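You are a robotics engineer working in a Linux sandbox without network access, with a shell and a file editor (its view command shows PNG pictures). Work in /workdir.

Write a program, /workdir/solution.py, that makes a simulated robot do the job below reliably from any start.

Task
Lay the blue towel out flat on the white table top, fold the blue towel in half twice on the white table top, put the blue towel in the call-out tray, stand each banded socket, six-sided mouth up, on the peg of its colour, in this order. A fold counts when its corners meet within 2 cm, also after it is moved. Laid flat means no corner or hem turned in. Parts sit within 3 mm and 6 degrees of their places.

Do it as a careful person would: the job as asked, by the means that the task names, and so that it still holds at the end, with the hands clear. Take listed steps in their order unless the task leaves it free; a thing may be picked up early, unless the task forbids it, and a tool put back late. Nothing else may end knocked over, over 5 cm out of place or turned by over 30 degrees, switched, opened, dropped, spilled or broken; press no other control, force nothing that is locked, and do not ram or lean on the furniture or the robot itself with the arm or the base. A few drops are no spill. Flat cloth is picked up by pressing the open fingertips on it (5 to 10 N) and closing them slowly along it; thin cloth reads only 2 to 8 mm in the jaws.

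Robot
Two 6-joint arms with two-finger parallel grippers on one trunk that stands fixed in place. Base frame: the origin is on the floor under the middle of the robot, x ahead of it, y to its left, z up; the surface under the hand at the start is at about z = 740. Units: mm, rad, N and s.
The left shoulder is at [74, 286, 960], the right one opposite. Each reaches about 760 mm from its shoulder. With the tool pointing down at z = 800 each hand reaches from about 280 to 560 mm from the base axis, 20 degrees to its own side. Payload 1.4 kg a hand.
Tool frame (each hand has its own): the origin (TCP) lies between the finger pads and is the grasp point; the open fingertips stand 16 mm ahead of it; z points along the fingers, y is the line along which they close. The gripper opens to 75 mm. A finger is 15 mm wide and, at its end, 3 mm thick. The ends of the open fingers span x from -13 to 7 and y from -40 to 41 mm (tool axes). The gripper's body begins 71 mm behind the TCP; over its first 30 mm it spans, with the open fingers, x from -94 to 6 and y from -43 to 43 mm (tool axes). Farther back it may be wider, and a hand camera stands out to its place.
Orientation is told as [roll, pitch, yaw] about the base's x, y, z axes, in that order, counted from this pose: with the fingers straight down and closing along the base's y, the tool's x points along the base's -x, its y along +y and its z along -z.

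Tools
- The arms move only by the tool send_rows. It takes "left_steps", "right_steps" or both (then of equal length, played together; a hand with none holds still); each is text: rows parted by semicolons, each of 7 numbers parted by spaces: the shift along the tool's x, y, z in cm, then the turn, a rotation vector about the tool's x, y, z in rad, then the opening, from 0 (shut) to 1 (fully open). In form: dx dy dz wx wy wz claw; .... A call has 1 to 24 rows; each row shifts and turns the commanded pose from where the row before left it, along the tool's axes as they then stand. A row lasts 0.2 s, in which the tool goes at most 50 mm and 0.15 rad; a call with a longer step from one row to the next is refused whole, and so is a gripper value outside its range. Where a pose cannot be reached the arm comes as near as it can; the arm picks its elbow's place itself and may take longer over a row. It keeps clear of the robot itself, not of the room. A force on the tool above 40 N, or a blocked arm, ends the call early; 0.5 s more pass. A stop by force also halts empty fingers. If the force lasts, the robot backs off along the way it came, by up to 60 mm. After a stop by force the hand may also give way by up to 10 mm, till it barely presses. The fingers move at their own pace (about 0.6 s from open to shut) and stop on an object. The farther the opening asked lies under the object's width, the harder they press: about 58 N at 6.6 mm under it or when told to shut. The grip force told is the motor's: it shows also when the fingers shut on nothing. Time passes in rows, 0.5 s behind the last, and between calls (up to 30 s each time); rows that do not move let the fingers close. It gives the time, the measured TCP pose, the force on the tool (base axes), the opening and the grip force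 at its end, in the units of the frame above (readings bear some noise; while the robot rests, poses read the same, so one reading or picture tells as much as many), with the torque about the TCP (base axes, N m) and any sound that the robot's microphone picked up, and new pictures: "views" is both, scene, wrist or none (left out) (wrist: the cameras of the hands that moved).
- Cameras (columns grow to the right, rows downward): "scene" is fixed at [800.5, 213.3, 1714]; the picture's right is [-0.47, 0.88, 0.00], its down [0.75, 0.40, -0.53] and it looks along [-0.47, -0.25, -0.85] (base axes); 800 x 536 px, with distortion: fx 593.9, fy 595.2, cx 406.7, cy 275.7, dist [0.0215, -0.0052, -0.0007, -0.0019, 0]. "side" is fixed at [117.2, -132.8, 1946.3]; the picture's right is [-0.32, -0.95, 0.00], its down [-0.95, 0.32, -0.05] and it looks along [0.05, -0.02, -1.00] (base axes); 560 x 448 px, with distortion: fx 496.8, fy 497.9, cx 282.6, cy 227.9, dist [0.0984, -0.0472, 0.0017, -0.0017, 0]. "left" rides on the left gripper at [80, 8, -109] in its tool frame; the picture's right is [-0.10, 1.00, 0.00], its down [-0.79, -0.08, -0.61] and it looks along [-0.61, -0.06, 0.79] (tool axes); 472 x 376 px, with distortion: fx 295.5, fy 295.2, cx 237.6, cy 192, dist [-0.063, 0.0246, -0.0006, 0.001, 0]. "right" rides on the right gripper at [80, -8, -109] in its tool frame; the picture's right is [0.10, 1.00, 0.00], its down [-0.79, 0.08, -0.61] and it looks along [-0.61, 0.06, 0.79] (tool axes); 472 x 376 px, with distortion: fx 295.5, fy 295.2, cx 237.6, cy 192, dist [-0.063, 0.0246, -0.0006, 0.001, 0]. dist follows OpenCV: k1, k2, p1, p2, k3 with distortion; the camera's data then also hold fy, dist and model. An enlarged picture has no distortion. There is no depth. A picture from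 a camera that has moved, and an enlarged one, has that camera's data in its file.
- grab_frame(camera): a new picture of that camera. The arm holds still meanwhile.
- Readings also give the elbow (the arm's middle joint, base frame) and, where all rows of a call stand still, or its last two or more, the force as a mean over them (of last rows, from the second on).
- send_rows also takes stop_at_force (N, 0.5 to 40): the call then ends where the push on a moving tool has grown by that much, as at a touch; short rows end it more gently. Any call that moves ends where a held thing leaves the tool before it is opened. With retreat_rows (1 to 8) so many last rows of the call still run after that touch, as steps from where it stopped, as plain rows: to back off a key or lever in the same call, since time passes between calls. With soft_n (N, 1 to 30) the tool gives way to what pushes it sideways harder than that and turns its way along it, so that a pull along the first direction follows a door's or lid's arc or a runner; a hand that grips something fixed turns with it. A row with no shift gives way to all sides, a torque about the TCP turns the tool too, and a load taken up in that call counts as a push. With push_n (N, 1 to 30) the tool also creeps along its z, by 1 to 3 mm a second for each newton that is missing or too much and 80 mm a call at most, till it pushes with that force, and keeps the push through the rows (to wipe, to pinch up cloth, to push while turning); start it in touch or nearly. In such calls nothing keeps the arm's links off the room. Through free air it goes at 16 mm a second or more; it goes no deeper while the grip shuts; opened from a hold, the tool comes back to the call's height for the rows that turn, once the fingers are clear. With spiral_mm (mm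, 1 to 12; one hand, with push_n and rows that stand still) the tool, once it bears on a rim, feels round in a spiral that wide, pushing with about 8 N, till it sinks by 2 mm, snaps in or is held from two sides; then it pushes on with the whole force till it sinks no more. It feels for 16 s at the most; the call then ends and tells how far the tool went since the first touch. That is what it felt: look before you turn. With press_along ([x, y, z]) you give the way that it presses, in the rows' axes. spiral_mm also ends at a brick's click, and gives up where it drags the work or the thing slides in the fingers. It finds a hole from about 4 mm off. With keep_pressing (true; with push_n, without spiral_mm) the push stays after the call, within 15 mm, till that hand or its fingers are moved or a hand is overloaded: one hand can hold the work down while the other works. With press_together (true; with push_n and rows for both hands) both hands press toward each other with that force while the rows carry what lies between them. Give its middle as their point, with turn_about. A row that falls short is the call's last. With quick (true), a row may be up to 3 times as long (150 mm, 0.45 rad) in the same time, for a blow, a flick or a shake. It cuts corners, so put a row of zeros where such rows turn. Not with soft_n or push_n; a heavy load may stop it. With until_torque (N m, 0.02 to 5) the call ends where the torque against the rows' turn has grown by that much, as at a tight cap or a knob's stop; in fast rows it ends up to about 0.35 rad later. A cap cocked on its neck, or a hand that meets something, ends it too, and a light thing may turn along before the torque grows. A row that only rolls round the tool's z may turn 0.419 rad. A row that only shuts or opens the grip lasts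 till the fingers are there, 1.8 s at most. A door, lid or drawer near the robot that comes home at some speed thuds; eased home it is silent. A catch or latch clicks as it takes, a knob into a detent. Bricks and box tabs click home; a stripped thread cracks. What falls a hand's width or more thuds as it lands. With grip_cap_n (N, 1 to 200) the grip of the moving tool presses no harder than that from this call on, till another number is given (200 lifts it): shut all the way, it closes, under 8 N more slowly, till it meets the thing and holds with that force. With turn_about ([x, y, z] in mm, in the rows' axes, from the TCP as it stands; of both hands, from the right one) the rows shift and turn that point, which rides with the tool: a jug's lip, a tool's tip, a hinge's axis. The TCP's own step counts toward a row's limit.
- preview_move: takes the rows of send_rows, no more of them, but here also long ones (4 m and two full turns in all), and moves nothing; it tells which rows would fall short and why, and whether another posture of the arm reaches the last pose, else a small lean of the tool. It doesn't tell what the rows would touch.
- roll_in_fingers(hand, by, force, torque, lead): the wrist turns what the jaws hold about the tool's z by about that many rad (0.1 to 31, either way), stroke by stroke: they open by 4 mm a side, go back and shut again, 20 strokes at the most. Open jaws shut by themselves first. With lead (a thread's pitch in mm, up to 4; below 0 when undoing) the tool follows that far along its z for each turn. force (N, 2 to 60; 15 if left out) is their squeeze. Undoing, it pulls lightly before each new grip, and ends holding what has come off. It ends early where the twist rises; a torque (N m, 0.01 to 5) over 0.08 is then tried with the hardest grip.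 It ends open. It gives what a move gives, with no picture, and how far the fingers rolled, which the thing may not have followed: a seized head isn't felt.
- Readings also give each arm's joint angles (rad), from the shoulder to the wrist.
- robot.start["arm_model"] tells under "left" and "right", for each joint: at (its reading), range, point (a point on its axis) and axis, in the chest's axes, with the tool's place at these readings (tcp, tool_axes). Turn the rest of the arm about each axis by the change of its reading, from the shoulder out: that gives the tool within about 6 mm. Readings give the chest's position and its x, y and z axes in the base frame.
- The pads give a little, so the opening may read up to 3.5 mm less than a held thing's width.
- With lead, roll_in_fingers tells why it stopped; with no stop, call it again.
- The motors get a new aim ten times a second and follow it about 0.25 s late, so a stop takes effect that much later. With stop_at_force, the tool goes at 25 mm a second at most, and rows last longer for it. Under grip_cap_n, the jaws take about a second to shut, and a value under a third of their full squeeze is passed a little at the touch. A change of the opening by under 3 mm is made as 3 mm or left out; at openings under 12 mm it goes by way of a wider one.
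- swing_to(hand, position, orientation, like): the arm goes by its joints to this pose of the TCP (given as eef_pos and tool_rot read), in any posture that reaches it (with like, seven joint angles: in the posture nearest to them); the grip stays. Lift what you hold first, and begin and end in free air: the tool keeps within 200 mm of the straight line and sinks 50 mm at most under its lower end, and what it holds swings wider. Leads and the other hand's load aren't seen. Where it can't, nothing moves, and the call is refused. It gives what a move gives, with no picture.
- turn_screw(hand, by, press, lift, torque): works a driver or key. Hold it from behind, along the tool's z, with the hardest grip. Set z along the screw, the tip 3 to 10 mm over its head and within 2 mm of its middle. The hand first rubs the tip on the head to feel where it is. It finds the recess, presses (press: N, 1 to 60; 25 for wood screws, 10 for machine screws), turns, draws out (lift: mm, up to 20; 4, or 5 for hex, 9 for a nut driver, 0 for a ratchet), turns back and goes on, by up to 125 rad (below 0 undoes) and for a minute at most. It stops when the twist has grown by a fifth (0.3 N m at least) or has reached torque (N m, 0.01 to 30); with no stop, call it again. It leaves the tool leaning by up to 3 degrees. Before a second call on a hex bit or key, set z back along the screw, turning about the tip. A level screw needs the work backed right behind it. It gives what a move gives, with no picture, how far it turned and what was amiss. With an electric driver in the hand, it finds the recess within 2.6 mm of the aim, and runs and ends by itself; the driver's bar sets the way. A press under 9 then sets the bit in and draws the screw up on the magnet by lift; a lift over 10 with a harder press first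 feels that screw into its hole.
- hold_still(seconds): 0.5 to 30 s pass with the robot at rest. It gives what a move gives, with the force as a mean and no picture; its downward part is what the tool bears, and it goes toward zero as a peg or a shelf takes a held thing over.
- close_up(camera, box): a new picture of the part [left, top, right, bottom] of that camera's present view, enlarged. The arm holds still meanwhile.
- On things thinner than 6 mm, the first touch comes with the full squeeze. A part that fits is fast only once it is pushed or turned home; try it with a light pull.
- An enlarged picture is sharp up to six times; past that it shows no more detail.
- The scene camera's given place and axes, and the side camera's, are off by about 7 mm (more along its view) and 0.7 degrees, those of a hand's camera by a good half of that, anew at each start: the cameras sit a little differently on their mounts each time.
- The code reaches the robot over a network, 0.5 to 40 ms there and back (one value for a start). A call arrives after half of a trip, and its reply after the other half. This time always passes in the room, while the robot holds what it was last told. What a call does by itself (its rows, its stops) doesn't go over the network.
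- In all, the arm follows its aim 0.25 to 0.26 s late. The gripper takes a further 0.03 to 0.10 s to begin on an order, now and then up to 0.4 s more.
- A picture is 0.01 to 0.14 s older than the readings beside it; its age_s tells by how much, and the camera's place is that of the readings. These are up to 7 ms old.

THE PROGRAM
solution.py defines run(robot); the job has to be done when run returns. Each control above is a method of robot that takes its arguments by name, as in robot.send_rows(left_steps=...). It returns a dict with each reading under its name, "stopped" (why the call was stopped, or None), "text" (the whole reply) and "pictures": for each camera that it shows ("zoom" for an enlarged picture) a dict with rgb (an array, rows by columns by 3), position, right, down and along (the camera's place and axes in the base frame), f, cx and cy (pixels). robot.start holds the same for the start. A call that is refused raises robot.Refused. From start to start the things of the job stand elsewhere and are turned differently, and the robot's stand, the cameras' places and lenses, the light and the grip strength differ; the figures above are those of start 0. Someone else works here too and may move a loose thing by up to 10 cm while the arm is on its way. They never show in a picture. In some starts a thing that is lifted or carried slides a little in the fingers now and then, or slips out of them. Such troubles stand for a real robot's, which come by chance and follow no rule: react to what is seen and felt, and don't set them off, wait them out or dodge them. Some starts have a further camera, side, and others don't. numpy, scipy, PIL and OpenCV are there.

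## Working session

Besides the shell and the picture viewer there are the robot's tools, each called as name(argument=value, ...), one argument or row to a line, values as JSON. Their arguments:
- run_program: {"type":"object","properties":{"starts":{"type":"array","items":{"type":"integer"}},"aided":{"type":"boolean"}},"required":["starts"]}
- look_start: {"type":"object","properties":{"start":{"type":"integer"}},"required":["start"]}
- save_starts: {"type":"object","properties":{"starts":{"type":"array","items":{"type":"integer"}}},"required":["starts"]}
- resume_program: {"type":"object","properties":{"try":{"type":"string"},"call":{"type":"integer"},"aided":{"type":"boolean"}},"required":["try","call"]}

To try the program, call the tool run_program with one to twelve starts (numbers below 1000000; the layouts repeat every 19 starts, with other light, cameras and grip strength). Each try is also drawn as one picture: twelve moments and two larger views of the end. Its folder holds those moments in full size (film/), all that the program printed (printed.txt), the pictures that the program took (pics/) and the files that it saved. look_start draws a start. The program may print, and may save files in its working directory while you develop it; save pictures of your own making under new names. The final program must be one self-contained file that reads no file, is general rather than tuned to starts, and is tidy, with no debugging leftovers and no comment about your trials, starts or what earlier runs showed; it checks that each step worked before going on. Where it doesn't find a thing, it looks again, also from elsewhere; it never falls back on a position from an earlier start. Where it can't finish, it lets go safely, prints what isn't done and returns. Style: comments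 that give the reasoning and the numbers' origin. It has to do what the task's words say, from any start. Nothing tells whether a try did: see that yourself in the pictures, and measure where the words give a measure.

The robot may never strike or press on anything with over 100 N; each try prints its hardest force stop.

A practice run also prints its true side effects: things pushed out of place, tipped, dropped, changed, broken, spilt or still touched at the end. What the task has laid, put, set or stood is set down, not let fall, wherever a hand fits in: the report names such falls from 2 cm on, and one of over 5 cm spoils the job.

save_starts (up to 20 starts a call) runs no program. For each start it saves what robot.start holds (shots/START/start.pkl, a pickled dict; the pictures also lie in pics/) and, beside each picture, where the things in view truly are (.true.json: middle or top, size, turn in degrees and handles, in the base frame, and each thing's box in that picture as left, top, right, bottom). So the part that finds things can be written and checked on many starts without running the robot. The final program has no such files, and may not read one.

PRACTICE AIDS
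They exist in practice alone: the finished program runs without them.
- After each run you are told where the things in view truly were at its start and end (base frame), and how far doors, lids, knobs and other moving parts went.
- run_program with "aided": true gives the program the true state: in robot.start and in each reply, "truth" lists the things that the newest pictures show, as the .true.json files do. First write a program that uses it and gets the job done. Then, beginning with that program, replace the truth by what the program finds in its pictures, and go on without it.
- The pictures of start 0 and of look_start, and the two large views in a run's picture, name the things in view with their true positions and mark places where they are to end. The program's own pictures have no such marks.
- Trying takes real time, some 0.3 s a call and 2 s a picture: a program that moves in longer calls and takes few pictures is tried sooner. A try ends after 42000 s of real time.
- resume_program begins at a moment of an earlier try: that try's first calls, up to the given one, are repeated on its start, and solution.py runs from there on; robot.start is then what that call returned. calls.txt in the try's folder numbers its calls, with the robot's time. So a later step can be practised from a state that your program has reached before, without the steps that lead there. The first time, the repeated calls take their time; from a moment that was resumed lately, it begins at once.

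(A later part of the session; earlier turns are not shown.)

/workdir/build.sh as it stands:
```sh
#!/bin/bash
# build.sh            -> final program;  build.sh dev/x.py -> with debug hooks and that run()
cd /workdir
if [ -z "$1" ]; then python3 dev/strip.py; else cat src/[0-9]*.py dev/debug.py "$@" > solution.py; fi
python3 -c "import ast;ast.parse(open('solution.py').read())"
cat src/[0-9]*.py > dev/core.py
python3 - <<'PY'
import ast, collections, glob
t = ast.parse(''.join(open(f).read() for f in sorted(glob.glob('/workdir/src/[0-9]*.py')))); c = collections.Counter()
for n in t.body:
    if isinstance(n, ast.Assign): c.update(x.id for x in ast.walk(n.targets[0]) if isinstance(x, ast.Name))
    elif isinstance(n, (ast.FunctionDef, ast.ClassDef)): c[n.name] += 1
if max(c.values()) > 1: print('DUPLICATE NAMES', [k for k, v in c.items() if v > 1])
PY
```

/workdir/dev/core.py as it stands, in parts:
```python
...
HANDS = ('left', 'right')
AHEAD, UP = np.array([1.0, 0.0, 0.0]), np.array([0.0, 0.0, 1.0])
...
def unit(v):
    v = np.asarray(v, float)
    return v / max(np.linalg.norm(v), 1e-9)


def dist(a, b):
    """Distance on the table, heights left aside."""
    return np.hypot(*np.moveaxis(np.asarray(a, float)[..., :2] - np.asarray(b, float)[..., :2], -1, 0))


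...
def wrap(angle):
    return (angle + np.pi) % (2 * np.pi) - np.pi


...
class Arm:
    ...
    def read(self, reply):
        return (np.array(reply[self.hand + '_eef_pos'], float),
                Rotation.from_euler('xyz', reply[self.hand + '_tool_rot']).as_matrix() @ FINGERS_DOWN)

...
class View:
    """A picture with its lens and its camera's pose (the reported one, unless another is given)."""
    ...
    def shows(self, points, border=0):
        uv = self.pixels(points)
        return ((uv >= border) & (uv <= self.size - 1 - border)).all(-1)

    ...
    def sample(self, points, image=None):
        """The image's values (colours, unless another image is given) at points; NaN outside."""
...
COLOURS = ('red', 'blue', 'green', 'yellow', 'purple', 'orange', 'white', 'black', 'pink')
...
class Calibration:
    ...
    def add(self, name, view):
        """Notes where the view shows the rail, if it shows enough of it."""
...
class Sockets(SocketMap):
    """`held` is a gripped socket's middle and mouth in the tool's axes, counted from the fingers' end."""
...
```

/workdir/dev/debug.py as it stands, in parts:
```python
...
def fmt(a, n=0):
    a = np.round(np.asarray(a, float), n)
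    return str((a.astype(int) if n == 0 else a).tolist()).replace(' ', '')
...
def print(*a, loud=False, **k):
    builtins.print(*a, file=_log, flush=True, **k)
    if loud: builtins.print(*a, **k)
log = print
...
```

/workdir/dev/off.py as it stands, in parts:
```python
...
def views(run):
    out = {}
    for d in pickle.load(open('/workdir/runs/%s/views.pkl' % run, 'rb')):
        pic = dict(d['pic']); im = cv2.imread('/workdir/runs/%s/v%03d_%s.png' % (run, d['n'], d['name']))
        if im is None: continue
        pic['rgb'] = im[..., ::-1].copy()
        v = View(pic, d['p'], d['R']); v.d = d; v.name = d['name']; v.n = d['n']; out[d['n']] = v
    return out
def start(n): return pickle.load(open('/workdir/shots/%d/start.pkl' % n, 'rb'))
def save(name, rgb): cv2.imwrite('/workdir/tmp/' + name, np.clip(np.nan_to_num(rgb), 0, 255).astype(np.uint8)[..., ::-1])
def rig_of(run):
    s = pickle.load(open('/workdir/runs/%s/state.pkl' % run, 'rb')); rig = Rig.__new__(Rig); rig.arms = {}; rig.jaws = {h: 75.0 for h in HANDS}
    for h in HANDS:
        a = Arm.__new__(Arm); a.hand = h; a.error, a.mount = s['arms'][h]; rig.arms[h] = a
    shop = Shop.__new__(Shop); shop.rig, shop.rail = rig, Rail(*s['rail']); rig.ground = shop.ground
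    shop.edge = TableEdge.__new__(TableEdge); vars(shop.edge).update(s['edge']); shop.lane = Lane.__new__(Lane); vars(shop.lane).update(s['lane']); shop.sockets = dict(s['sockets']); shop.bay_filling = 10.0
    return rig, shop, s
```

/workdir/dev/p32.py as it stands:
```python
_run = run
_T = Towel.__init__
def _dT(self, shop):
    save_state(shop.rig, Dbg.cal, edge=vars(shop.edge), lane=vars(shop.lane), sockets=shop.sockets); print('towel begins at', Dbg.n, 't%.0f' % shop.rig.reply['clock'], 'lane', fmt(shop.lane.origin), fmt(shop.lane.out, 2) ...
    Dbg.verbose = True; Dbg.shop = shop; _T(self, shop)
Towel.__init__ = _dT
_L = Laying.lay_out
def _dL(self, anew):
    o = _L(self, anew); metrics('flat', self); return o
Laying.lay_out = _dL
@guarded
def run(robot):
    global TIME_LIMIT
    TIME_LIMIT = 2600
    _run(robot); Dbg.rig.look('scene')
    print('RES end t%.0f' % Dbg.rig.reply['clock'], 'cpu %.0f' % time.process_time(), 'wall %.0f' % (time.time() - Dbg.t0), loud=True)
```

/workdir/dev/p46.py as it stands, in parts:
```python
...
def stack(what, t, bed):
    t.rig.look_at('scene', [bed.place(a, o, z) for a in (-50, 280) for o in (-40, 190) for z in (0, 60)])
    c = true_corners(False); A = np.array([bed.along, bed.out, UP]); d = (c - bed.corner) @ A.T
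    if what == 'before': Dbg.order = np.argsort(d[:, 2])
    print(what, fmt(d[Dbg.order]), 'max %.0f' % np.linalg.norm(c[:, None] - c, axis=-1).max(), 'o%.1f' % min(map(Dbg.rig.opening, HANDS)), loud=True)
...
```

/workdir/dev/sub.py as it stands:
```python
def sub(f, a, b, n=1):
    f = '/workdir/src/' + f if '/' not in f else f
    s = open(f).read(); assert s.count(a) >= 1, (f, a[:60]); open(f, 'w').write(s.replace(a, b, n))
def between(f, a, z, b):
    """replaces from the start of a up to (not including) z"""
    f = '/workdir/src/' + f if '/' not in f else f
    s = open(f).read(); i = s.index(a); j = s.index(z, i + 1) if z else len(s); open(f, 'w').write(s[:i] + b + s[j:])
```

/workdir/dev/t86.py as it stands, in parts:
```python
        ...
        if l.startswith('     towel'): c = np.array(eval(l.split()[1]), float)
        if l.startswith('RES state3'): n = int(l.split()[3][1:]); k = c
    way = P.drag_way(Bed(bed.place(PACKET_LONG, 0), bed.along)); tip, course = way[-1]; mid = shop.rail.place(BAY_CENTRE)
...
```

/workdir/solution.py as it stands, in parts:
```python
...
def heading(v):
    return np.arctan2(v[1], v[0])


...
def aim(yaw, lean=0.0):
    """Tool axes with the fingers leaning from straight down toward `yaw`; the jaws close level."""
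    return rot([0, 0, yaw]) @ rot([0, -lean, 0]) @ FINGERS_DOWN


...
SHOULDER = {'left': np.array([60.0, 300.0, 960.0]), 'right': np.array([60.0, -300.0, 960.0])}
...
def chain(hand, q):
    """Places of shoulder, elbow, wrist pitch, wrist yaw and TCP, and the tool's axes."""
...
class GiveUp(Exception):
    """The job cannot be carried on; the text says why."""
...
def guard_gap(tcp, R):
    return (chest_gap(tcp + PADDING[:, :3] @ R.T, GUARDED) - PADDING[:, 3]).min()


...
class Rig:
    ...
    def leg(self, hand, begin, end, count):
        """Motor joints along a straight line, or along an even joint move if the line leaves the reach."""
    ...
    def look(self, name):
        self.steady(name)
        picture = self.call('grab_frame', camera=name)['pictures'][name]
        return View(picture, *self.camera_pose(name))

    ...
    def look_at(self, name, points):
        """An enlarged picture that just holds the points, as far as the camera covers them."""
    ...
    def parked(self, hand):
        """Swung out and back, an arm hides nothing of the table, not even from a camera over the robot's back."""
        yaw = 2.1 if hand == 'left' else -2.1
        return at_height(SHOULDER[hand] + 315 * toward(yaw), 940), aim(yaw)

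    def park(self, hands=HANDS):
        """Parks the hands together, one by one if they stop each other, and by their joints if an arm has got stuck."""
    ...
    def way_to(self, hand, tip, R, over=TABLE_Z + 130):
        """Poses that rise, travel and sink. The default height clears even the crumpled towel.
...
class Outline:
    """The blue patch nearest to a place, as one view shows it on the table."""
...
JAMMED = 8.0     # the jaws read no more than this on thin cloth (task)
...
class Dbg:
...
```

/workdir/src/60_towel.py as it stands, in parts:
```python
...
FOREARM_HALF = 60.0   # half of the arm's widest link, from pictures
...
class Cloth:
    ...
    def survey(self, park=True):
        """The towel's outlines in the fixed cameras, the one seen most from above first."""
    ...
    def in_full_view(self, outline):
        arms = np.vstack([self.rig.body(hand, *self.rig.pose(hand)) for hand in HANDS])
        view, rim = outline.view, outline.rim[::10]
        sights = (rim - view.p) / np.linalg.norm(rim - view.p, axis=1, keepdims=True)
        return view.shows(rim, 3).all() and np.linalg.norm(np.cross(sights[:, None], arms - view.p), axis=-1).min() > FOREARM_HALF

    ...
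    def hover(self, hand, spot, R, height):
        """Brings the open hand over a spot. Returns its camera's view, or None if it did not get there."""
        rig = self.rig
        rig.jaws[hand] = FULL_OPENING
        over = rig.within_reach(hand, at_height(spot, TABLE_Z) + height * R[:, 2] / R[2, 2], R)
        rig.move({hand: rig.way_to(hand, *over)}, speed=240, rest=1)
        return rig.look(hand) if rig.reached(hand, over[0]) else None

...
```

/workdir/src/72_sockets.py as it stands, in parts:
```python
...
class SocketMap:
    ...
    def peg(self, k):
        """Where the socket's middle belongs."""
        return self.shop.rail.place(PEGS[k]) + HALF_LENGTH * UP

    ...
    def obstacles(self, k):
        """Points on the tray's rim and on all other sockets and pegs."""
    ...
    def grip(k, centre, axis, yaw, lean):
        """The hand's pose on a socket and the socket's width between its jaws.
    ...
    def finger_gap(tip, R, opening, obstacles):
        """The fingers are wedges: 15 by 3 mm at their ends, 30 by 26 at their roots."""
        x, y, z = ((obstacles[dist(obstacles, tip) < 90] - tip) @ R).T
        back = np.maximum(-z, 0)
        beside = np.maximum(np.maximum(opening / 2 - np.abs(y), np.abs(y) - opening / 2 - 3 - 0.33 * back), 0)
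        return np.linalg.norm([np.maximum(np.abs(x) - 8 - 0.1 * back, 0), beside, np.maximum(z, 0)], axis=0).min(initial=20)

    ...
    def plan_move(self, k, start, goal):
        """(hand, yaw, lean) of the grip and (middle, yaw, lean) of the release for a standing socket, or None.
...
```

```bash
cd /workdir && sed -n 1,308p src/72_sockets.py
```

```text
# ----------------------------------------------------------------------------------------------
# Keeping track of the sockets, and planning their moves
# ----------------------------------------------------------------------------------------------

LYING = [toward(a) for a in np.radians(range(0, 180, 15))]
LEANS = np.r_[np.arange(-0.7, 0.81, 0.1), 0.85]  # beyond these the gripper's body or its camera meets the table
FAIR_FIT = 0.25  # sockets score 0.3 to 0.7, other things mostly less than this
TIPPING = 0.25   # rad; the slimmest socket rights itself from atan(8.5 / 15) = 0.5
CARRY_Z = RAIL_Z + 2 * HALF_LENGTH + 8  # a carried socket's foot passes over those on the pegs
BOX = np.vstack([np.eye(3), -np.eye(3)])


def upright(axis):
    return abs(axis[2]) > 0.9


def gripped(axis, R):
    """A socket's axis in the tool's axes once the jaws have shut, which turn it along or across them."""
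    axis = axis @ R
    return unit(axis * ([0, 1, 0] if abs(axis[1]) > 0.85 else [1, 0, 1]))


class SocketMap:
    """Sockets go by their place k in COLOURS. `places` holds their middles, `mouths` their axes."""

    def __init__(self, shop):
        self.shop, self.rig = shop, shop.rig
        self.places, self.mouths = shop.sockets, {}
        self.sights, self.seated = [], set()
        self.first_sights, self.first_places = [], []
        self.doubts, self.blocked = [], []  # where a hand found no socket, and where it did not get to
        self.hand = None
        self.failures = np.zeros(9)
        self.random = np.random.default_rng(0)  # varies the grips after a failure, so that it is not repeated

    def peg(self, k):
        """Where the socket's middle belongs."""
        return self.shop.rail.place(PEGS[k]) + HALF_LENGTH * UP

    def others(self, k):
        return [place for j, place in self.places.items() if j != k]

    def use(self, hand):
        self.rig.park([other for other in HANDS if other != hand])
        self.hand = hand

    def follow_tray(self):
        self.rig.park()
        self.shop.follow_tray()
        self.places.update({k: self.peg(k) for k in self.seated})

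    def looks(self):
        """Batches of close-ups: the fixed cameras' of the tray and the table before it, then theirs
        of the table round about, then the hands'."""
        rig, rail = self.rig, self.shop.rail

        def fixed(middles):
            tiles = [rail.place([(x + u, y + v, 0) for u in (-170, 170) for v in (-160, 160)]) for x, y in middles]
            return [Sight(rig.look_at(name, tile), tile.mean(0)) for name in rig.fixed for tile in tiles
                    if rig.outlook(name).shows(tile.mean(0))]

        yield fixed([(-70, 180), (-70, -70), (-70, -320)])
        yield fixed([(190, 130), (190, -130), (190, -400), (-70, -570)])
        for x, y in ((-20, 90), (-20, -90), (-130, 170), (-130, -10), (-130, -190), (-130, -370)):
            middle = rail.place([x, y, 0])
            hand = min(HANDS, key=lambda hand: dist(middle, SHOULDER[hand]))
            self.use(hand)
            yaw = heading(middle - SHOULDER[hand]) + self.random.uniform(-0.6, 0.6)
            rig.move({hand: rig.way_to(hand, *rig.carry_poses(hand, [middle + 140 * UP + 50 * toward(yaw)], yaw)[0])}, speed=240, rest=1)
            yield [Sight(rig.look(hand), middle)]

    def survey(self, wanted):
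        """Finds the tray and the wanted sockets anew, looking from more and more places while one is missing."""
        shop = self.shop
        self.follow_tray()
        for k in wanted:
            self.places.pop(k, None)
        beds = shop.rail.place(Plan([90, -200, 0], 540, 2.0).points().reshape(-1, 3))
        beds = beds[(shop.edge.depth(beds) > 0) & (shop.edge.depth(beds) < 560)]
        beds = at_height(beds, shop.bed(beds))
        self.sights, fits, found = [], [], {}

        def unsure(least):
            return [k for k in wanted if k not in found or found[k][0] < least]

        for batch in self.looks():
            self.sights += batch
            shown = [beds[sight.view.shows(beds)] for sight in batch]
            shown = [near[sight.clutter(near + 10 * UP) > BARE] for near, sight in zip(shown, batch)]
            for axes in ([UP], LYING):
                for k in unsure(1.6 * FAIR_FIT):
                    fits += [(*self.weigh(k, fit, sight), k) for near, sight in zip(shown, batch)
                             for fit in sight.search(k, near, axes, 3, self.others(k))]
                found = self.assign(fits)
            if not unsure(1.2 * FAIR_FIT):
                break
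        for k, (_, centre, axis) in found.items():
            axis = UP if upright(axis) else axis
            evidence = sum(sight.mouth_evidence(k, sight.refine(k, centre, axis, 2.5 * np.eye(3), 0.03)[1], axis)
                           for sight in self.sights if sight.view.shows(centre, 20))
            self.places[k], self.mouths[k] = centre, -axis if evidence < (-0.05 if self.failures[k] else -0.3) else axis  # untouched, they seldom tumble
        self.doubts = [doubt for doubt in self.doubts if doubt[0] in self.places]
        if not self.first_sights and not unsure(FAIR_FIT):
            self.first_sights, self.first_places = self.sights, list(self.places.values())
        log('sockets', len(self.sights), ' '.join('%s %.2f%s' % (COLOURS[k][:3], f[0], '' if upright(f[2]) else '_') for k, f in sorted(found.items()))); check_sockets(self)

    def weigh(self, k, fit, sight):
        """A fit's score, raised if the other camera agrees. It is lowered if the first survey shows
        the same where no socket stood, and each time a hand has found nothing there."""
        score, centre, axis = fit

        def scores(sights, same_camera):
            return [other.refine(k, centre, axis, 2.5 * np.eye(3), 0.03, self.others(k))[0] for other in sights
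                    if (np.linalg.norm(other.view.p - sight.view.p) < 50) == same_camera and other.view.shows(centre, 20)]

        if score > 0.6 * FAIR_FIT:
            score += 0.3 * (max(scores(self.sights, False), default=FAIR_FIT) - FAIR_FIT)
            if all(dist(centre, place) > 15 for place in self.first_places):
                score += 0.12 - max(scores(self.first_sights, True), default=0.12)
        if upright(axis) and dist(centre, self.shop.rail.place(PEGS)).min() < 8:  # from above, an empty peg on its disc looks much the same
            score -= 0.15
        return score - 0.1 * sum(j == k and dist(centre, place) < 12 for j, place in self.doubts), centre, axis

    def assign(self, fits):
        """The best fit of each colour such that no two sockets are in one place."""
        found, taken = {}, list(self.places.values())
        for score, centre, axis, k in sorted(fits, key=lambda fit: -fit[0]):
            if score > FAIR_FIT and k not in found and all(dist(centre, place) > 15 for place in taken):
                found[k] = score, centre, axis
                taken.append(centre)
        return found

    def inspect(self, hand, k, doubt=0.15):
        """Updates a socket's pose from the hand's own camera. False if it is not where it was seen.

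        Its ends are swapped if the evidence against the known mouth is more than `doubt`.
        """
        centre, mouth, others = self.places[k], self.mouths[k], self.others(k)
        sight = Sight(self.rig.look_at(hand, centre + 40 * BOX), centre)
        beds = Plan(centre - UP * resting_height(k, mouth), 18, 1.0).points().reshape(-1, 3)
        axes = [mouth] if upright(mouth) else [rot([0, 0, turn]) @ mouth for turn in (0, -0.25, 0.25)]
        guesses = [(centre, mouth)] + [fit[1:] for fit in sight.search(k, beds, axes, 2, others)]
        score, centre, axis = max((sight.refine(k, *guess, np.diag([2.5, 2.5, 1.5]), 0.03 if upright(mouth) else 0.08, others)
                                   for guess in guesses), key=lambda fit: fit[0])
        rival = max((sight.refine(j, centre, axis, np.eye(3), 0.02, others)[0] for j in range(9) if j != k and j not in self.seated), default=0.0)
        log('inspect', COLOURS[k], '%.2f rival %.2f' % (score, rival), 'moved', fmt(centre - self.places[k], 1), 'axis', fmt(axis, 2)); check_one(k, centre)
        if score < max(0.8 * FAIR_FIT, rival):
            self.doubts += [(k, self.places[k])] * bool(score < max(0.5 * FAIR_FIT, rival - 0.05) or self.failures[k] > 2)
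            return False
        axis = -axis if sight.mouth_evidence(k, centre, axis) < -doubt else axis
        self.places[k], self.mouths[k] = centre, UP * np.sign(axis[2]) if upright(axis) else axis
        return True

    def on_pegs(self, name, wanted):
        """Those of the wanted sockets that a camera shows on their pegs, to the task's 3 mm."""
        rail, pegs = self.shop.rail, np.array([self.peg(k) for k in wanted])
        sight = Sight(self.rig.look_at(name, pegs[:, None] + BOX * [35, 55, 25] @ rail.R.T), pegs.mean(0))
        sight.agree_with(rail, at_height(pegs.mean(0), RAIL_Z), 60 + dist(pegs, pegs.mean(0)).max())
        fits = {k: sight.refine(k, peg, UP, 1.5 * np.eye(3), 0.02, self.others(k)) for k, peg in zip(wanted, pegs)}
        log('pegs', name, ' '.join('%d:%.2f/%.1f' % (k, f[0], np.linalg.norm(f[1] - self.peg(k))) for k, f in sorted(fits.items())))
        return {k for k, (score, centre, _) in fits.items() if score > FAIR_FIT and np.linalg.norm(centre - self.peg(k)) < 3}

    def check_pegs(self):
        """A hand at work may have knocked a socket off its peg again."""
        self.follow_tray()
        if self.seated:
            self.seated = set().union(*(self.on_pegs(name, sorted(self.seated)) for name in self.rig.fixed))

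    def obstacles(self, k):
        """Points on the tray's rim and on all other sockets and pegs."""
        rail, ring = self.shop.rail, np.linspace(0, 2 * np.pi, 12, endpoint=False)
        corners = np.array([(x, y, TABLE_Z + 28 - RAIL_Z) for x, y in ((TRAY_X[0] + 2, 2 - TRAY_Y), (TRAY_X[1] - 2, 2 - TRAY_Y),
                                                                      (TRAY_X[1] - 2, TRAY_Y - 2), (TRAY_X[0] + 2, TRAY_Y - 2))])
        points = [rail.place(np.linspace(a, b, 70)) for a, b in zip(corners, np.roll(corners, 1, 0))]
        points += [rail.place(PEGS[j] + arc(PEG_RADIUS, PEG_HEIGHT, ring[::2])[:, :3]) for j in range(9)]
        for j in set(self.places) - {k}:
            axes = Rotation.align_vectors([self.mouths[j]], [UP])[0].as_matrix()
            points += [self.places[j] + arc(RADII[j], along, ring)[:, :3] @ axes.T for along in (-15, -5, 5, 15)]
        return np.vstack(points)

    @staticmethod
    def grip(k, centre, axis, yaw, lean):
        """The hand's pose on a socket and the socket's width between its jaws.

        A standing socket is held above its middle. A lying one is held by its sides or by its ends,
        with the fingers' lowest corner 1.5 mm or more over its bed.
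        """
        R = aim(yaw, lean)
        if upright(axis):
            return centre + 5 * UP + 9 * R[:, 2], R, 2 * RADII[k]
        tip = centre + 5 * np.sin(lean) * toward(yaw) + (max(4, 1.5 + 7.5 * abs(np.sin(lean))) - RADII[k]) * UP
        return tip, R, 2 * HALF_LENGTH * abs(axis @ R[:, 1]) + 2 * RADII[k] * abs(axis @ toward(yaw))

    @staticmethod
    def over(tip, R):
        """Where the fingers wait over a grip. Leaning far, the camera would look past it from straight above."""
        over = at_height(tip - 40 * max(R[:, 2] @ toward(yaw_of(R)), 0) * toward(yaw_of(R)), max(tip[2] + 45, CARRY_Z + 8))
        return over + max(45 - chest_gap(over), 0) * AHEAD

    @staticmethod
    def finger_gap(tip, R, opening, obstacles):
        """The fingers are wedges: 15 by 3 mm at their ends, 30 by 26 at their roots."""
        x, y, z = ((obstacles[dist(obstacles, tip) < 90] - tip) @ R).T
        back = np.maximum(-z, 0)
        beside = np.maximum(np.maximum(opening / 2 - np.abs(y), np.abs(y) - opening / 2 - 3 - 0.33 * back), 0)
        return np.linalg.norm([np.maximum(np.abs(x) - 8 - 0.1 * back, 0), beside, np.maximum(z, 0)], axis=0).min(initial=20)

    def strain(self, hand, grip, spare, obstacles):
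        """A cost that grows as the hand comes near its limits or its fingers near things, and if
        the chest keeps its camera from seeing the socket."""
        tip, R, width = grip
        room = self.rig.room(hand, tip, R)
        room = room > 0.04 and min(room, self.rig.room(hand, self.over(tip, R), R))
        if room <= 0.04 or any(h == hand and dist(tip, place) < 25 and np.abs(R - axes).max() < 0.18 for h, place, axes in self.blocked):
            return np.inf
        gap = self.finger_gap(tip, R, width + spare, obstacles)
        camera = self.over(tip, R) + R @ (self.rig.arms[hand].mount[0] - FINGER_END)
        view = chest_gap(np.linspace(camera, at_height(tip, TABLE_Z + 8), 30)).min()
        return np.inf if view < 3 else 0.3 * max(10 - gap, 0) + 8 * (gap < 1) + 10 * max(0.2 - room, 0) + 0.4 * max(15 - view, 0)

    def best_grip(self, hand, k, centre, axis, lean, spare, obstacles, quarter=0):
        """Cost and yaw of the easiest grip with that lean, the jaws `spare` mm wider than the socket.
        On a lying socket, the yaw is about that many quarter turns from the axis."""
        bearing, best = heading(centre - SHOULDER[hand]), (np.inf, None)
        if upright(axis):
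            yaws = [(0.5 * abs(turn), bearing + turn) for turn in np.arange(-1.8, 1.81, 0.15)]
        else:
            yaws = [(5 * abs(askew), heading(axis) + quarter * np.pi / 2 + askew) for askew in (0, 0.3, -0.3, 0.7, -0.7)[:5 - quarter % 2 * 2]]
        for cost, yaw in sorted(yaws):
            cost += self.failures[k] * self.random.uniform(0, 0.7)
            if cost < best[0]:
                cost += self.strain(hand, self.grip(k, centre, axis, yaw, lean), spare, obstacles)
                if cost < best[0]:
                    best = cost, yaw
        return best

    def plan_move(self, k, start, goal):
        """(hand, yaw, lean) of the grip and (middle, yaw, lean) of the release for a standing socket, or None.
        It stays upright only if the lean is the same at both ends."""
        obstacles, best = self.obstacles(k), (np.inf, None)
        for lean in sorted(LEANS, key=abs):
            for hand in HANDS:
                cost = 2 * abs(lean) + 0.7 * (hand != self.hand)
                if cost < best[0]:
                    put = self.best_grip(hand, k, goal, UP, lean, 6, obstacles)
                    pick = self.best_grip(hand, k, start, UP, lean, 14, obstacles) if cost + put[0] < best[0] else put
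                    if cost + put[0] + pick[0] < best[0]:
                        best = cost + put[0] + pick[0], ((hand, pick[1], lean), (goal, put[1], lean))
        return best[1]

    def free_spots(self, k, near, allowed=None, berth=PEG_PITCH):
        """Places on bare table where a socket can be set down, the near and roomy ones first."""
        shop = self.shop
        spots = at_height(shop.rail.place([(x, y, 0) for x in range(-220, 200, 15) for y in range(-520, 200, 15)]), TABLE_Z)
        clutter = np.fmin.reduce([sight.clutter(spots) for sight in self.sights])
        room = np.min([shop.edge.depth(spots), shop.gap(spots, k) + 14, spots[:, 0] - CHEST[1, 0]], 0)
        order = np.argsort(dist(spots, near) + 10 * np.maximum(berth + 15 - room, 0))
        return [spots[i] for i in order if room[i] > berth and not clutter[i] > 2 * BARE and (allowed is None or allowed(spots[i]))]

    def turning_places(self, k, obstacles):
        """Spots and yaws at which a hand is free to lean both ways."""
        places = []
        for spot in self.free_spots(k, self.places[k], berth=62)[:200:5]:
            hand = min(HANDS, key=lambda hand: dist(spot, SHOULDER[hand]))
            places += [(spot, yaw) for yaw in heading(spot - SHOULDER[hand]) + np.array([1.3, -1.3, 0.8, -0.8, 0.3, -0.3]) if all(
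                self.strain(hand, self.grip(k, spot + RADII[k] * UP, toward(yaw), yaw, lean), 20, obstacles) < 3 for lean in (-0.7, 0.7))]
        return places

    def plan_turn(self, k):
        """Like plan_move, for a socket that is not mouth up: gripped at one lean and released at another,
        it turns by up to 85 degrees. Where that does not right it, it is laid where the next turn will."""
        centre, mouth, obstacles, choices = self.places[k], self.mouths[k], self.obstacles(k), []
        for hand, lean, quarter in product(HANDS, LEANS, range(1 if upright(mouth) else 4)):
            cost, yaw = self.best_grip(hand, k, centre, mouth, lean, 8, obstacles, quarter)
            for last in LEANS[:-1] if cost < np.inf else []:
                axis = aim(0, last) @ gripped(mouth, aim(yaw, lean))
                rise = np.arcsin(np.clip(axis[2], -1, 1))
                if min(np.pi / 2 - rise, abs(rise)) < TIPPING:
                    worth = cost + 0.5 * abs(last) + (12 * (np.pi / 2 - rise) if upright(axis) else 6 + 8 * abs(rise))
                    choices.append((worth, (hand, yaw, lean), last, axis))
        places, tried = self.turning_places(k, obstacles), set()
        for _, pick, last, axis in sorted(choices, key=lambda choice: choice[0]):
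            across = np.pi / 2 * (abs(axis[1]) > 0.85)  # held by its ends
            for (spot, yaw), flip in product(places, (0, np.pi)) if (pick[0], last, across) not in tried else []:
                goal, yaw = spot + resting_height(k, axis) * UP, yaw + flip + across
                if self.strain(pick[0], (goal - 4 * UP, aim(yaw, last), 2 * HALF_LENGTH), 10, obstacles) < 8:
                    return pick, (goal, yaw, last)
            tried.add((pick[0], last, across))
        return None

    def plan(self, k, allowed):
        """The next move toward the peg, or, with `allowed`, to a spot that passes this test."""
        centre, peg = self.places[k], self.peg(k)
        if self.mouths[k][2] < 0.9:
            return self.plan_turn(k)
        direct = not allowed and all(dist(place, peg) > 22 for place in self.others(k))
        plan = direct and self.plan_move(k, centre, peg)
        if plan:
            return plan
        if allowed or direct or self.shop.rail.tray_gap(centre) == 0:
            spots = self.free_spots(k, peg if direct else centre, allowed)[:150]
            for spot in spots[::len(spots) // 30 + 1]:
                plan = self.plan_move(k, centre, spot + HALF_LENGTH * UP)
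                if plan and (not direct or self.plan_move(k, spot + HALF_LENGTH * UP, peg)):
                    return plan
        return None
```

```bash
cd /workdir/dev && n=$(grep -n "pressed \[-2.1,4.6,14.6\]" ../runs/124_start25/log.txt | cut -d: -f1); sed -n "$((n-12)),$((n+3))p" ../runs/124_start25/log.txt | cut -c1-130; ls ../runs/124_start25 | grep -E "v(69|70|71|72|73|74)" | tr '\n' ' '
```

```text
  hex 0.24 square 0.11 facing 0.99
  #721 t1365 r3 l [194,-18,781] F[0,0,1] o48.4 g0 
  #722 t1367 r4 l [168,-19,751] F[3,-4,-2] o48.4 g0 
  #723 t1368 r3 l [168,-20,751] F[-1,2,1] o23.4 g60 
  #724 t1372 r19 l [351,282,807] F[2,-2,-2] o23.4 g60 
  rail 0.39 [-0.0,-0.6,2.3]
held 0.27 1 [0.3,-0.9,5.1] [-0.0,0.01,1.0]
   would end off by [0.5,-0.1,3.4]
  #727 t1375 r3 l [353,281,789] F[-1,2,1] o23.4 g60 
  #728 t1375 r1 l [352,282,783] F[0,-1,0] o23.4 g60 
  over [-0.4,0.0,16.3] 0
  #729 t1378 r10 l [351,287,782] F[-1,1,7] o23.4 g60 
pressed [-2.1,4.6,14.6] {}
   true [-2.0,3.3,19.0] t3 #729
  #730 t1379 r3 l [354,278,795] F[-1,1,0] o23.4 g60 
  rail 0.41 [-0.0,0.0,1.5]
```

```bash
cd /workdir/dev && cat > t104.py <<'EOF'
"""the fingers in the tool's x-z plane, from fixed-camera views that see the hand from its side"""
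from off import *
import os
best = []
for d in sorted(glob.glob('/workdir/runs/124_start*')):
    for dd in pickle.load(open(d + '/views.pkl', 'rb')):
        if dd['name'] in HANDS: continue
        for h in HANDS:
            tip, R = dd['poses'][h]; s = unit(tip - dd['p']); v = View(dict(dd['pic'], rgb=np.zeros((448, 560, 3) if dd['name'] == 'side' else (536, 800, 3), np.uint8)), dd['p'], dd['R'])
            if 10 < dd['opening'][h] < 30 and v.shows(np.array([tip + R @ [x, 0, z] for x, z in ((10, 10), (-60, -70), (10, -70))])).all():
                best.append((abs(s @ R[:, 1]), dd['pic']['f'] / np.linalg.norm(tip - dd['p']), os.path.basename(d), dd['n'], h))
out = []; seen = set()
for a, sc, run, n, h in sorted(best)[::-1]:
    if run in seen: continue
    seen.add(run); dd = next(x for x in pickle.load(open('/workdir/runs/%s/views.pkl' % run, 'rb')) if x['n'] == n)
    v = View(dict(dd['pic'], rgb=cv2.imread('/workdir/runs/%s/v%03d_%s.png' % (run, n, dd['name']))[..., ::-1].copy()), dd['p'], dd['R']); tip, R = dd['poses'][h]
    y = -np.sign(unit(tip - v.p) @ R[:, 1]) * (dd['opening'][h] / 2 + 2); x, z = np.meshgrid(np.arange(-100, 30, 0.4), np.arange(-100, 25, 0.4))
    im = np.nan_to_num(v.sample(tip + np.stack([x, 0 * x + y, z], -1) @ R.T)).astype(float); im = (255 * (im / 255) ** 0.6).astype(np.uint8).copy()
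    for X in range(-80, 30, 20):
        for Z in range(-80, 20, 20): cv2.circle(im, (int((X + 100) / .4), int((Z + 100) / .4)), 1 + (X == 0 and Z == 0) * 2, (255, 0, 0), -1)
    print(run, n, '%.2f %.1f' % (a, sc)); out.append(im)
    if len(out) == 3: break
save('a.png', np.hstack(out))
EOF
python3 t104.py && echo ok
```

```text
124_start27 249 0.62 0.7
124_start29 430 0.53 0.9
124_start34 217 0.52 0.7
ok
```

View /workdir/tmp/a.png

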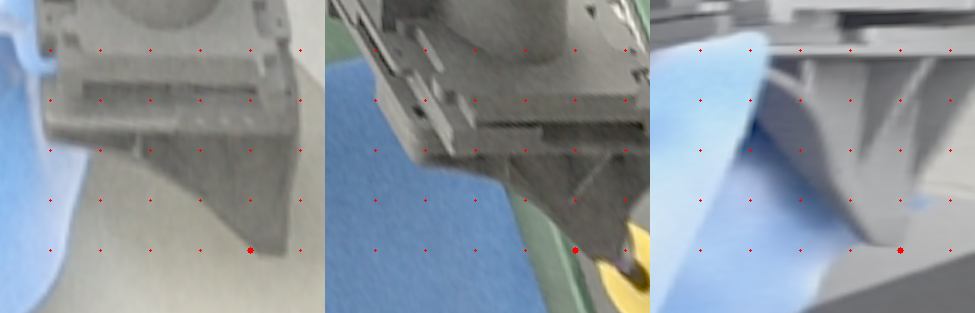

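```bash
cd /workdir/dev && python3 - <<'EOF'
from sub import *
between('72_sockets.py', '        """The fingers are wedges', '    def strain', '''        """The fingers' ends are 15 by 3 mm. Toward the root they thicken outward, and widen at 40 degrees away from the camera."""
        x, y, z = ((obstacles[dist(obstacles, tip) < 90] - tip) @ R).T
        back = np.maximum(-z, 0)
        beyond = np.maximum(np.maximum(x - 8 - 0.1 * back, 0.77 * (-x - 8) - 0.64 * back), 0)
        beside = np.maximum(np.maximum(opening / 2 - np.abs(y), np.abs(y) - opening / 2 - 3 - 0.33 * back), 0)
        return np.linalg.norm([beyond, beside, np.maximum(z, 0)], axis=0).min(initial=20)

''')
EOF
cd .. && ./build.sh dev/p32.py && cd dev && cat > t105.py <<'EOF'
from off import *
import os, time
for d in sorted(glob.glob('/workdir/runs/124_start*')):
    run = os.path.basename(d); L = open(d + '/log.txt').read().split('\n')
    if not any(l.startswith('RES state3') for l in L): continue
    rig, shop, s = rig_of(run); S = Sockets(shop); S.mouths = {k: UP for k in range(9)}; i0 = max(i for i, l in enumerate(L) if l.startswith('RES state3')); out = []; new = []
    for i, l in enumerate(L[i0:], i0):
        if l.startswith('PLAN') and 'None' not in l:
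            k = COLOURS.index(l.split()[1]); hand, a, g, b = eval(l.split(None, 2)[2]); a, g, b = map(eval, (a, g, b))
            if dist(np.array(g), S.peg(k)) > 20 or k not in S.places: continue
            nxt = next((x for x in L[i + 1:] if x.startswith('pressed') or x.startswith('PLAN')), 'PLAN')
            if nxt.startswith('PLAN'): continue
            ob = S.obstacles(k); tip, R, w = S.grip(k, S.peg(k), UP, *b); t2, R2, _ = S.grip(k, S.places[k], UP, *a)
            out.append('%.0f/%.0f%s' % (S.finger_gap(t2, R2, w + 14, ob), S.finger_gap(tip, R, w, ob), '!' * (eval(nxt.split()[1])[2] > 4)))
            S.hand = hand; p = S.plan_move(k, S.places[k], S.peg(k))
            new.append('-' if p is None else '%s%+.1f>%+.1f(%.0f)' % (p[0][0][0], b[1], p[0][2], S.finger_gap(*S.grip(k, S.peg(k), UP, *p[1][1:])[:2], w, ob)) if abs(p[0][2] - b[1]) > .15 else '.')
            S.places[k] = S.peg(k)
    print(run[-2:], ' '.join(out), '|', ' '.join(new))
EOF
time python3 t105.py
```

```text
19 6/9 7/8 14/8 20/6 20/0 6/0 10/0 15/0 20/0 | . . . . . . . . .
20 7/4 0/8 3/7 0/6 14/6 7/0 16/0 20/0 20/0 | . . . . . . . . .
25 14/7 4/8 13/6 20/6 12/5 20/4 20/4 20/4 20/0! 0/5 5/9 | l-0.2>-0.0(9) . . . . . . . - l-0.0>+0.2(8) .
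27 11/9! 20/8 0/7 14/0 11/0 1/0 6/0 20/4 20/0 | . . . . . . . . .
29 10/7 19/7 20/4 20/5 20/5 15/4 19/4 20/4 | . . . . . . . .
30 0/5 9/8 16/7 20/6 20/6 20/5 12/4 20/4 20/4 | l-0.4>-0.0(9) . . . . . . . .
32 20/9 17/7 17/2 10/3 20/5 20/5 20/4 20/5 20/4! | . . . . l+0.7>+0.5(6) . . . .
33 12/5 6/0 2/8 12/6 7/6 17/5 0/4 20/4 0/4! | . . . . . . l-0.0>+0.5(4) . .
36 16/9 0/8 8/7 20/0! 1/0 6/0 20/0 20/4 20/0 | . . . . . . . l+0.4>-0.2(4) .
37  | 
real	0m31.064s
user	0m30.090s
sys	0m0.118s
```

```bash
cd /workdir/dev && python3 - <<'EOF'
s = open('t105.py').read()
s = s.replace("S.hand = hand; p = S.plan_move(k, S.places[k], S.peg(k))", """S.hand = hand; p = S.plan_move(k, S.places[k], S.peg(k))
            if S.finger_gap(tip, R, w, ob) < 1 and p:
                x, y, z = ((ob - tip) @ R).T; m = (np.abs(y) > w / 2) & (np.abs(y) < w / 2 + 3 - .33 * z) & (z < 0) & (x < 8); pen = (0.77 * (-x - 8) + 0.64 * z)[m]
                print('   ', run[-2:], COLOURS[k], 'rel yaw %.2f lean %.1f' % (wrap(b[0] - shop.rail.yaw), b[1]), 'pen %.1f' % pen.min(initial=9), fmt(np.c_[x, y, z][m][pen.argmin()]) if m.any() else '', nxt.split()[1], 'new %.2f %.1f gap %.0f' % (wrap(p[1][1] - shop.rail.yaw), p[1][2], S.finger_gap(*S.grip(k, S.peg(k), UP, *p[1][1:])[:2], w, ob)))""").replace("    print(run[-2:], ' '.join(out)", "    0 and print(run[-2:], ' '.join(out)")
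open('t106.py', 'w').write(s)
EOF
python3 t106.py
```

```text
    19 purple rel yaw -1.23 lean -0.3 pen -7.8 [-19,-14,-25] [-0.1,0.2,2.6] new 1.16 -0.3 gap 6
    19 yellow rel yaw -1.15 lean -0.2 pen -5.6 [-20,-15,-23] [0.1,0.8,2.6] new 1.10 -0.3 gap 5
    19 green rel yaw -0.91 lean -0.0 pen -2.4 [-21,-16,-19] [-0.1,0.0,-0.2] new 1.04 -0.0 gap 5
    19 blue rel yaw -0.81 lean -0.0 pen -0.5 [-23,-16,-19] [-0.1,-0.3,-0.2] new -0.06 -0.0 gap 4
    19 red rel yaw -1.00 lean -0.2 pen -6.5 [-19,-18,-23] [-0.7,-1.4,-1.9] new 0.05 -0.2 gap 5
    20 yellow rel yaw -1.16 lean -0.3 pen -7.9 [-19,-15,-25] [-0.1,0.4,2.6] new 0.79 -0.2 gap 5
    20 green rel yaw -0.92 lean -0.0 pen -2.3 [-21,-16,-19] [0.4,-0.2,-1.4] new 1.03 -0.0 gap 5
    20 blue rel yaw -0.82 lean -0.0 pen -0.5 [-23,-16,-19] [0.2,-0.1,-0.2] new -0.07 -0.1 gap 4
    20 red rel yaw -1.01 lean -0.0 pen -1.0 [-23,-14,-19] [0.1,0.6,-0.6] new -0.12 -0.0 gap 4
    27 orange rel yaw -1.60 lean -0.3 pen -4.4 [-25,11,-27] [0.9,1.0,-1.1] new 1.09 -0.3 gap 6
    27 purple rel yaw -1.08 lean -0.0 pen -2.4 [-21,-17,-19] [0.9,-0.6,-2.9] new 1.02 -0.0 gap 6
    27 yellow rel yaw -1.00 lean -0.0 pen -1.8 [-21,-14,-19] [0.5,-0.8,-0.7] new -1.60 0.1 gap 5
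    27 green rel yaw -0.91 lean -0.1 pen -4.5 [-20,-16,-21] [1.4,0.9,-0.4] new 1.04 -0.0 gap 5
    27 red rel yaw -1.00 lean -0.2 pen -6.5 [-19,-18,-23] [1.4,0.9,0.5] new 0.05 -0.2 gap 4
    33 black rel yaw -1.29 lean -0.0 pen -2.5 [-21,-13,-19] [-0.2,0.3,0.9] new 1.26 -0.1 gap 8
    36 orange rel yaw -1.62 lean -0.4 pen -7.6 [-23,12,-29] [0.1,1.0,6.7] new 1.08 -0.3 gap 6
    36 purple rel yaw -1.10 lean -0.2 pen -6.5 [-19,-16,-23] [-0.5,-0.2,3.2] new 1.00 -0.2 gap 6
    36 yellow rel yaw -1.01 lean -0.0 pen -2.8 [-20,-18,-19] [-0.2,-0.8,-1.8] new 0.93 -0.0 gap 5
    36 green rel yaw -1.07 lean -0.2 pen -6.0 [-19,-17,-23] [0.5,0.5,-0.6] new 0.73 -0.2 gap 4
    36 red rel yaw -1.01 lean -0.0 pen -0.9 [-23,-14,-19] [-0.0,0.1,0.5] new -0.11 -0.0 gap 4
```

```bash
cd /workdir/dev && python3 - <<'EOF'
from sub import *
between('60_towel.py', '    def survey(self, park=True):', '    def in_full_view', '''    def survey(self, park=True):
        """The towel's outlines in the fixed cameras, the one seen most from above first. If they miss it, a hand looks too."""
        rig = self.rig
        if park:
            rig.park()
        for half in (340, 520):
            square = [self.middle + (x, y, 0) for x in (-half, half) for y in (-half, half)]
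            outlines = self.outlines_in([rig.look_at(name, square) for name in rig.fixed], half + 100)
            whole = [o for o in outlines if self.in_full_view(o)]
            if whole or not park:
                break
        if park and not outlines:
            outlines = self.outlines_in([self.hover('right', self.middle, aim(heading(self.middle - SHOULDER['right'])), 250)], 400)
        if not outlines:
            raise GiveUp('the towel was not found')
        outlines = sorted(whole or outlines, key=lambda o: -unit(o.view.p - o.middle)[2])
        self.middle = outlines[0].middle
        return outlines

    def outlines_in(self, views, half):
        return [o for o in (Outline(view, self.middle, half, self.shop.rail.covers) for view in views if view) if o.found]

''')
open('p32.py', 'w').write('''@guarded
def run(robot):
    global TIME_LIMIT
    TIME_LIMIT = 3800
    if int(abs(robot.start['pictures']['scene']['position'][0]) * 10) % 3 == 0:
        robot.start['pictures'].pop('side', None); print('NO SIDE', 'side' in robot.start['pictures'], loud=True)
    _run(robot); Dbg.rig.look('scene')
    print('RES end t%.0f' % Dbg.rig.reply['clock'], 'cpu %.0f' % time.process_time(), 'wall %.0f' % (time.time() - Dbg.t0), loud=True)
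''')
EOF
cd .. && ./build.sh dev/p32.py && python3 -c "import ast;ast.parse(open('solution.py').read())"
cd dev && cat > t107.py <<'EOF'
from off import *
rig, shop, s = rig_of('124_start29')
for h in HANDS:
    for tip, R in ((np.array([300, 0, 760.]), aim(0.3)), (np.array([250, -500 if h == 'right' else 500, 790.]), aim(-1.5 if h == 'right' else 1.5)), (np.array([400, -200, 1100.]), aim(-0.9, 1.6))):
        for a, b in (((tip, R), rig.parked(h)), (rig.parked(h), (tip, R))):
            rig.pose = lambda hand: a; way = [a] + rig.way_to(h, *b); pts = []
            for p, q in zip(way, way[1:]): pts += [chain(h, j) for j in rig.leg(h, p, q, 10)]
            print(h, fmt(a[0]), [fmt(w[0]) for w in way[1:]], 'guard %.0f' % min(guard_gap(P[4], R) for P, R in pts), 'r %.0f' % min(dist(P[4], SHOULDER[h]) for P, R in pts))
EOF
python3 t107.py
```

```text
left [300,0,760] ['[300,0,870]', '[344,493,907]', '[-99,572,940]'] guard 62 r 217
left [-99,572,940] ['[344,493,907]', '[300,0,870]', '[300,0,760]'] guard 55 r 217
left [250,500,790] ['[250,500,870]', '[93,595,905]', '[-99,572,940]'] guard 48 r 247
left [-99,572,940] ['[93,595,905]', '[250,500,870]', '[250,500,790]'] guard 47 r 247
left [400,-200,1100] ['[486,573,956]', '[-99,572,940]'] guard 115 r 246
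left [-99,572,940] ['[486,573,956]', '[400,-200,1100]'] guard 117 r 246
right [300,0,760] ['[300,0,870]', '[352,-497,907]', '[-99,-572,940]'] guard 52 r 245
right [-99,-572,940] ['[352,-497,907]', '[300,0,870]', '[300,0,760]'] guard 45 r 245
right [250,-500,790] ['[250,-500,870]', '[94,-595,905]', '[-99,-572,940]'] guard 65 r 271
right [-99,-572,940] ['[94,-595,905]', '[250,-500,870]', '[250,-500,790]'] guard 64 r 271
right [400,-200,1100] ['[165,-561,1043]', '[-99,-572,940]'] guard 135 r 261
right [-99,-572,940] ['[165,-561,1043]', '[400,-200,1100]'] guard 154 r 298
```

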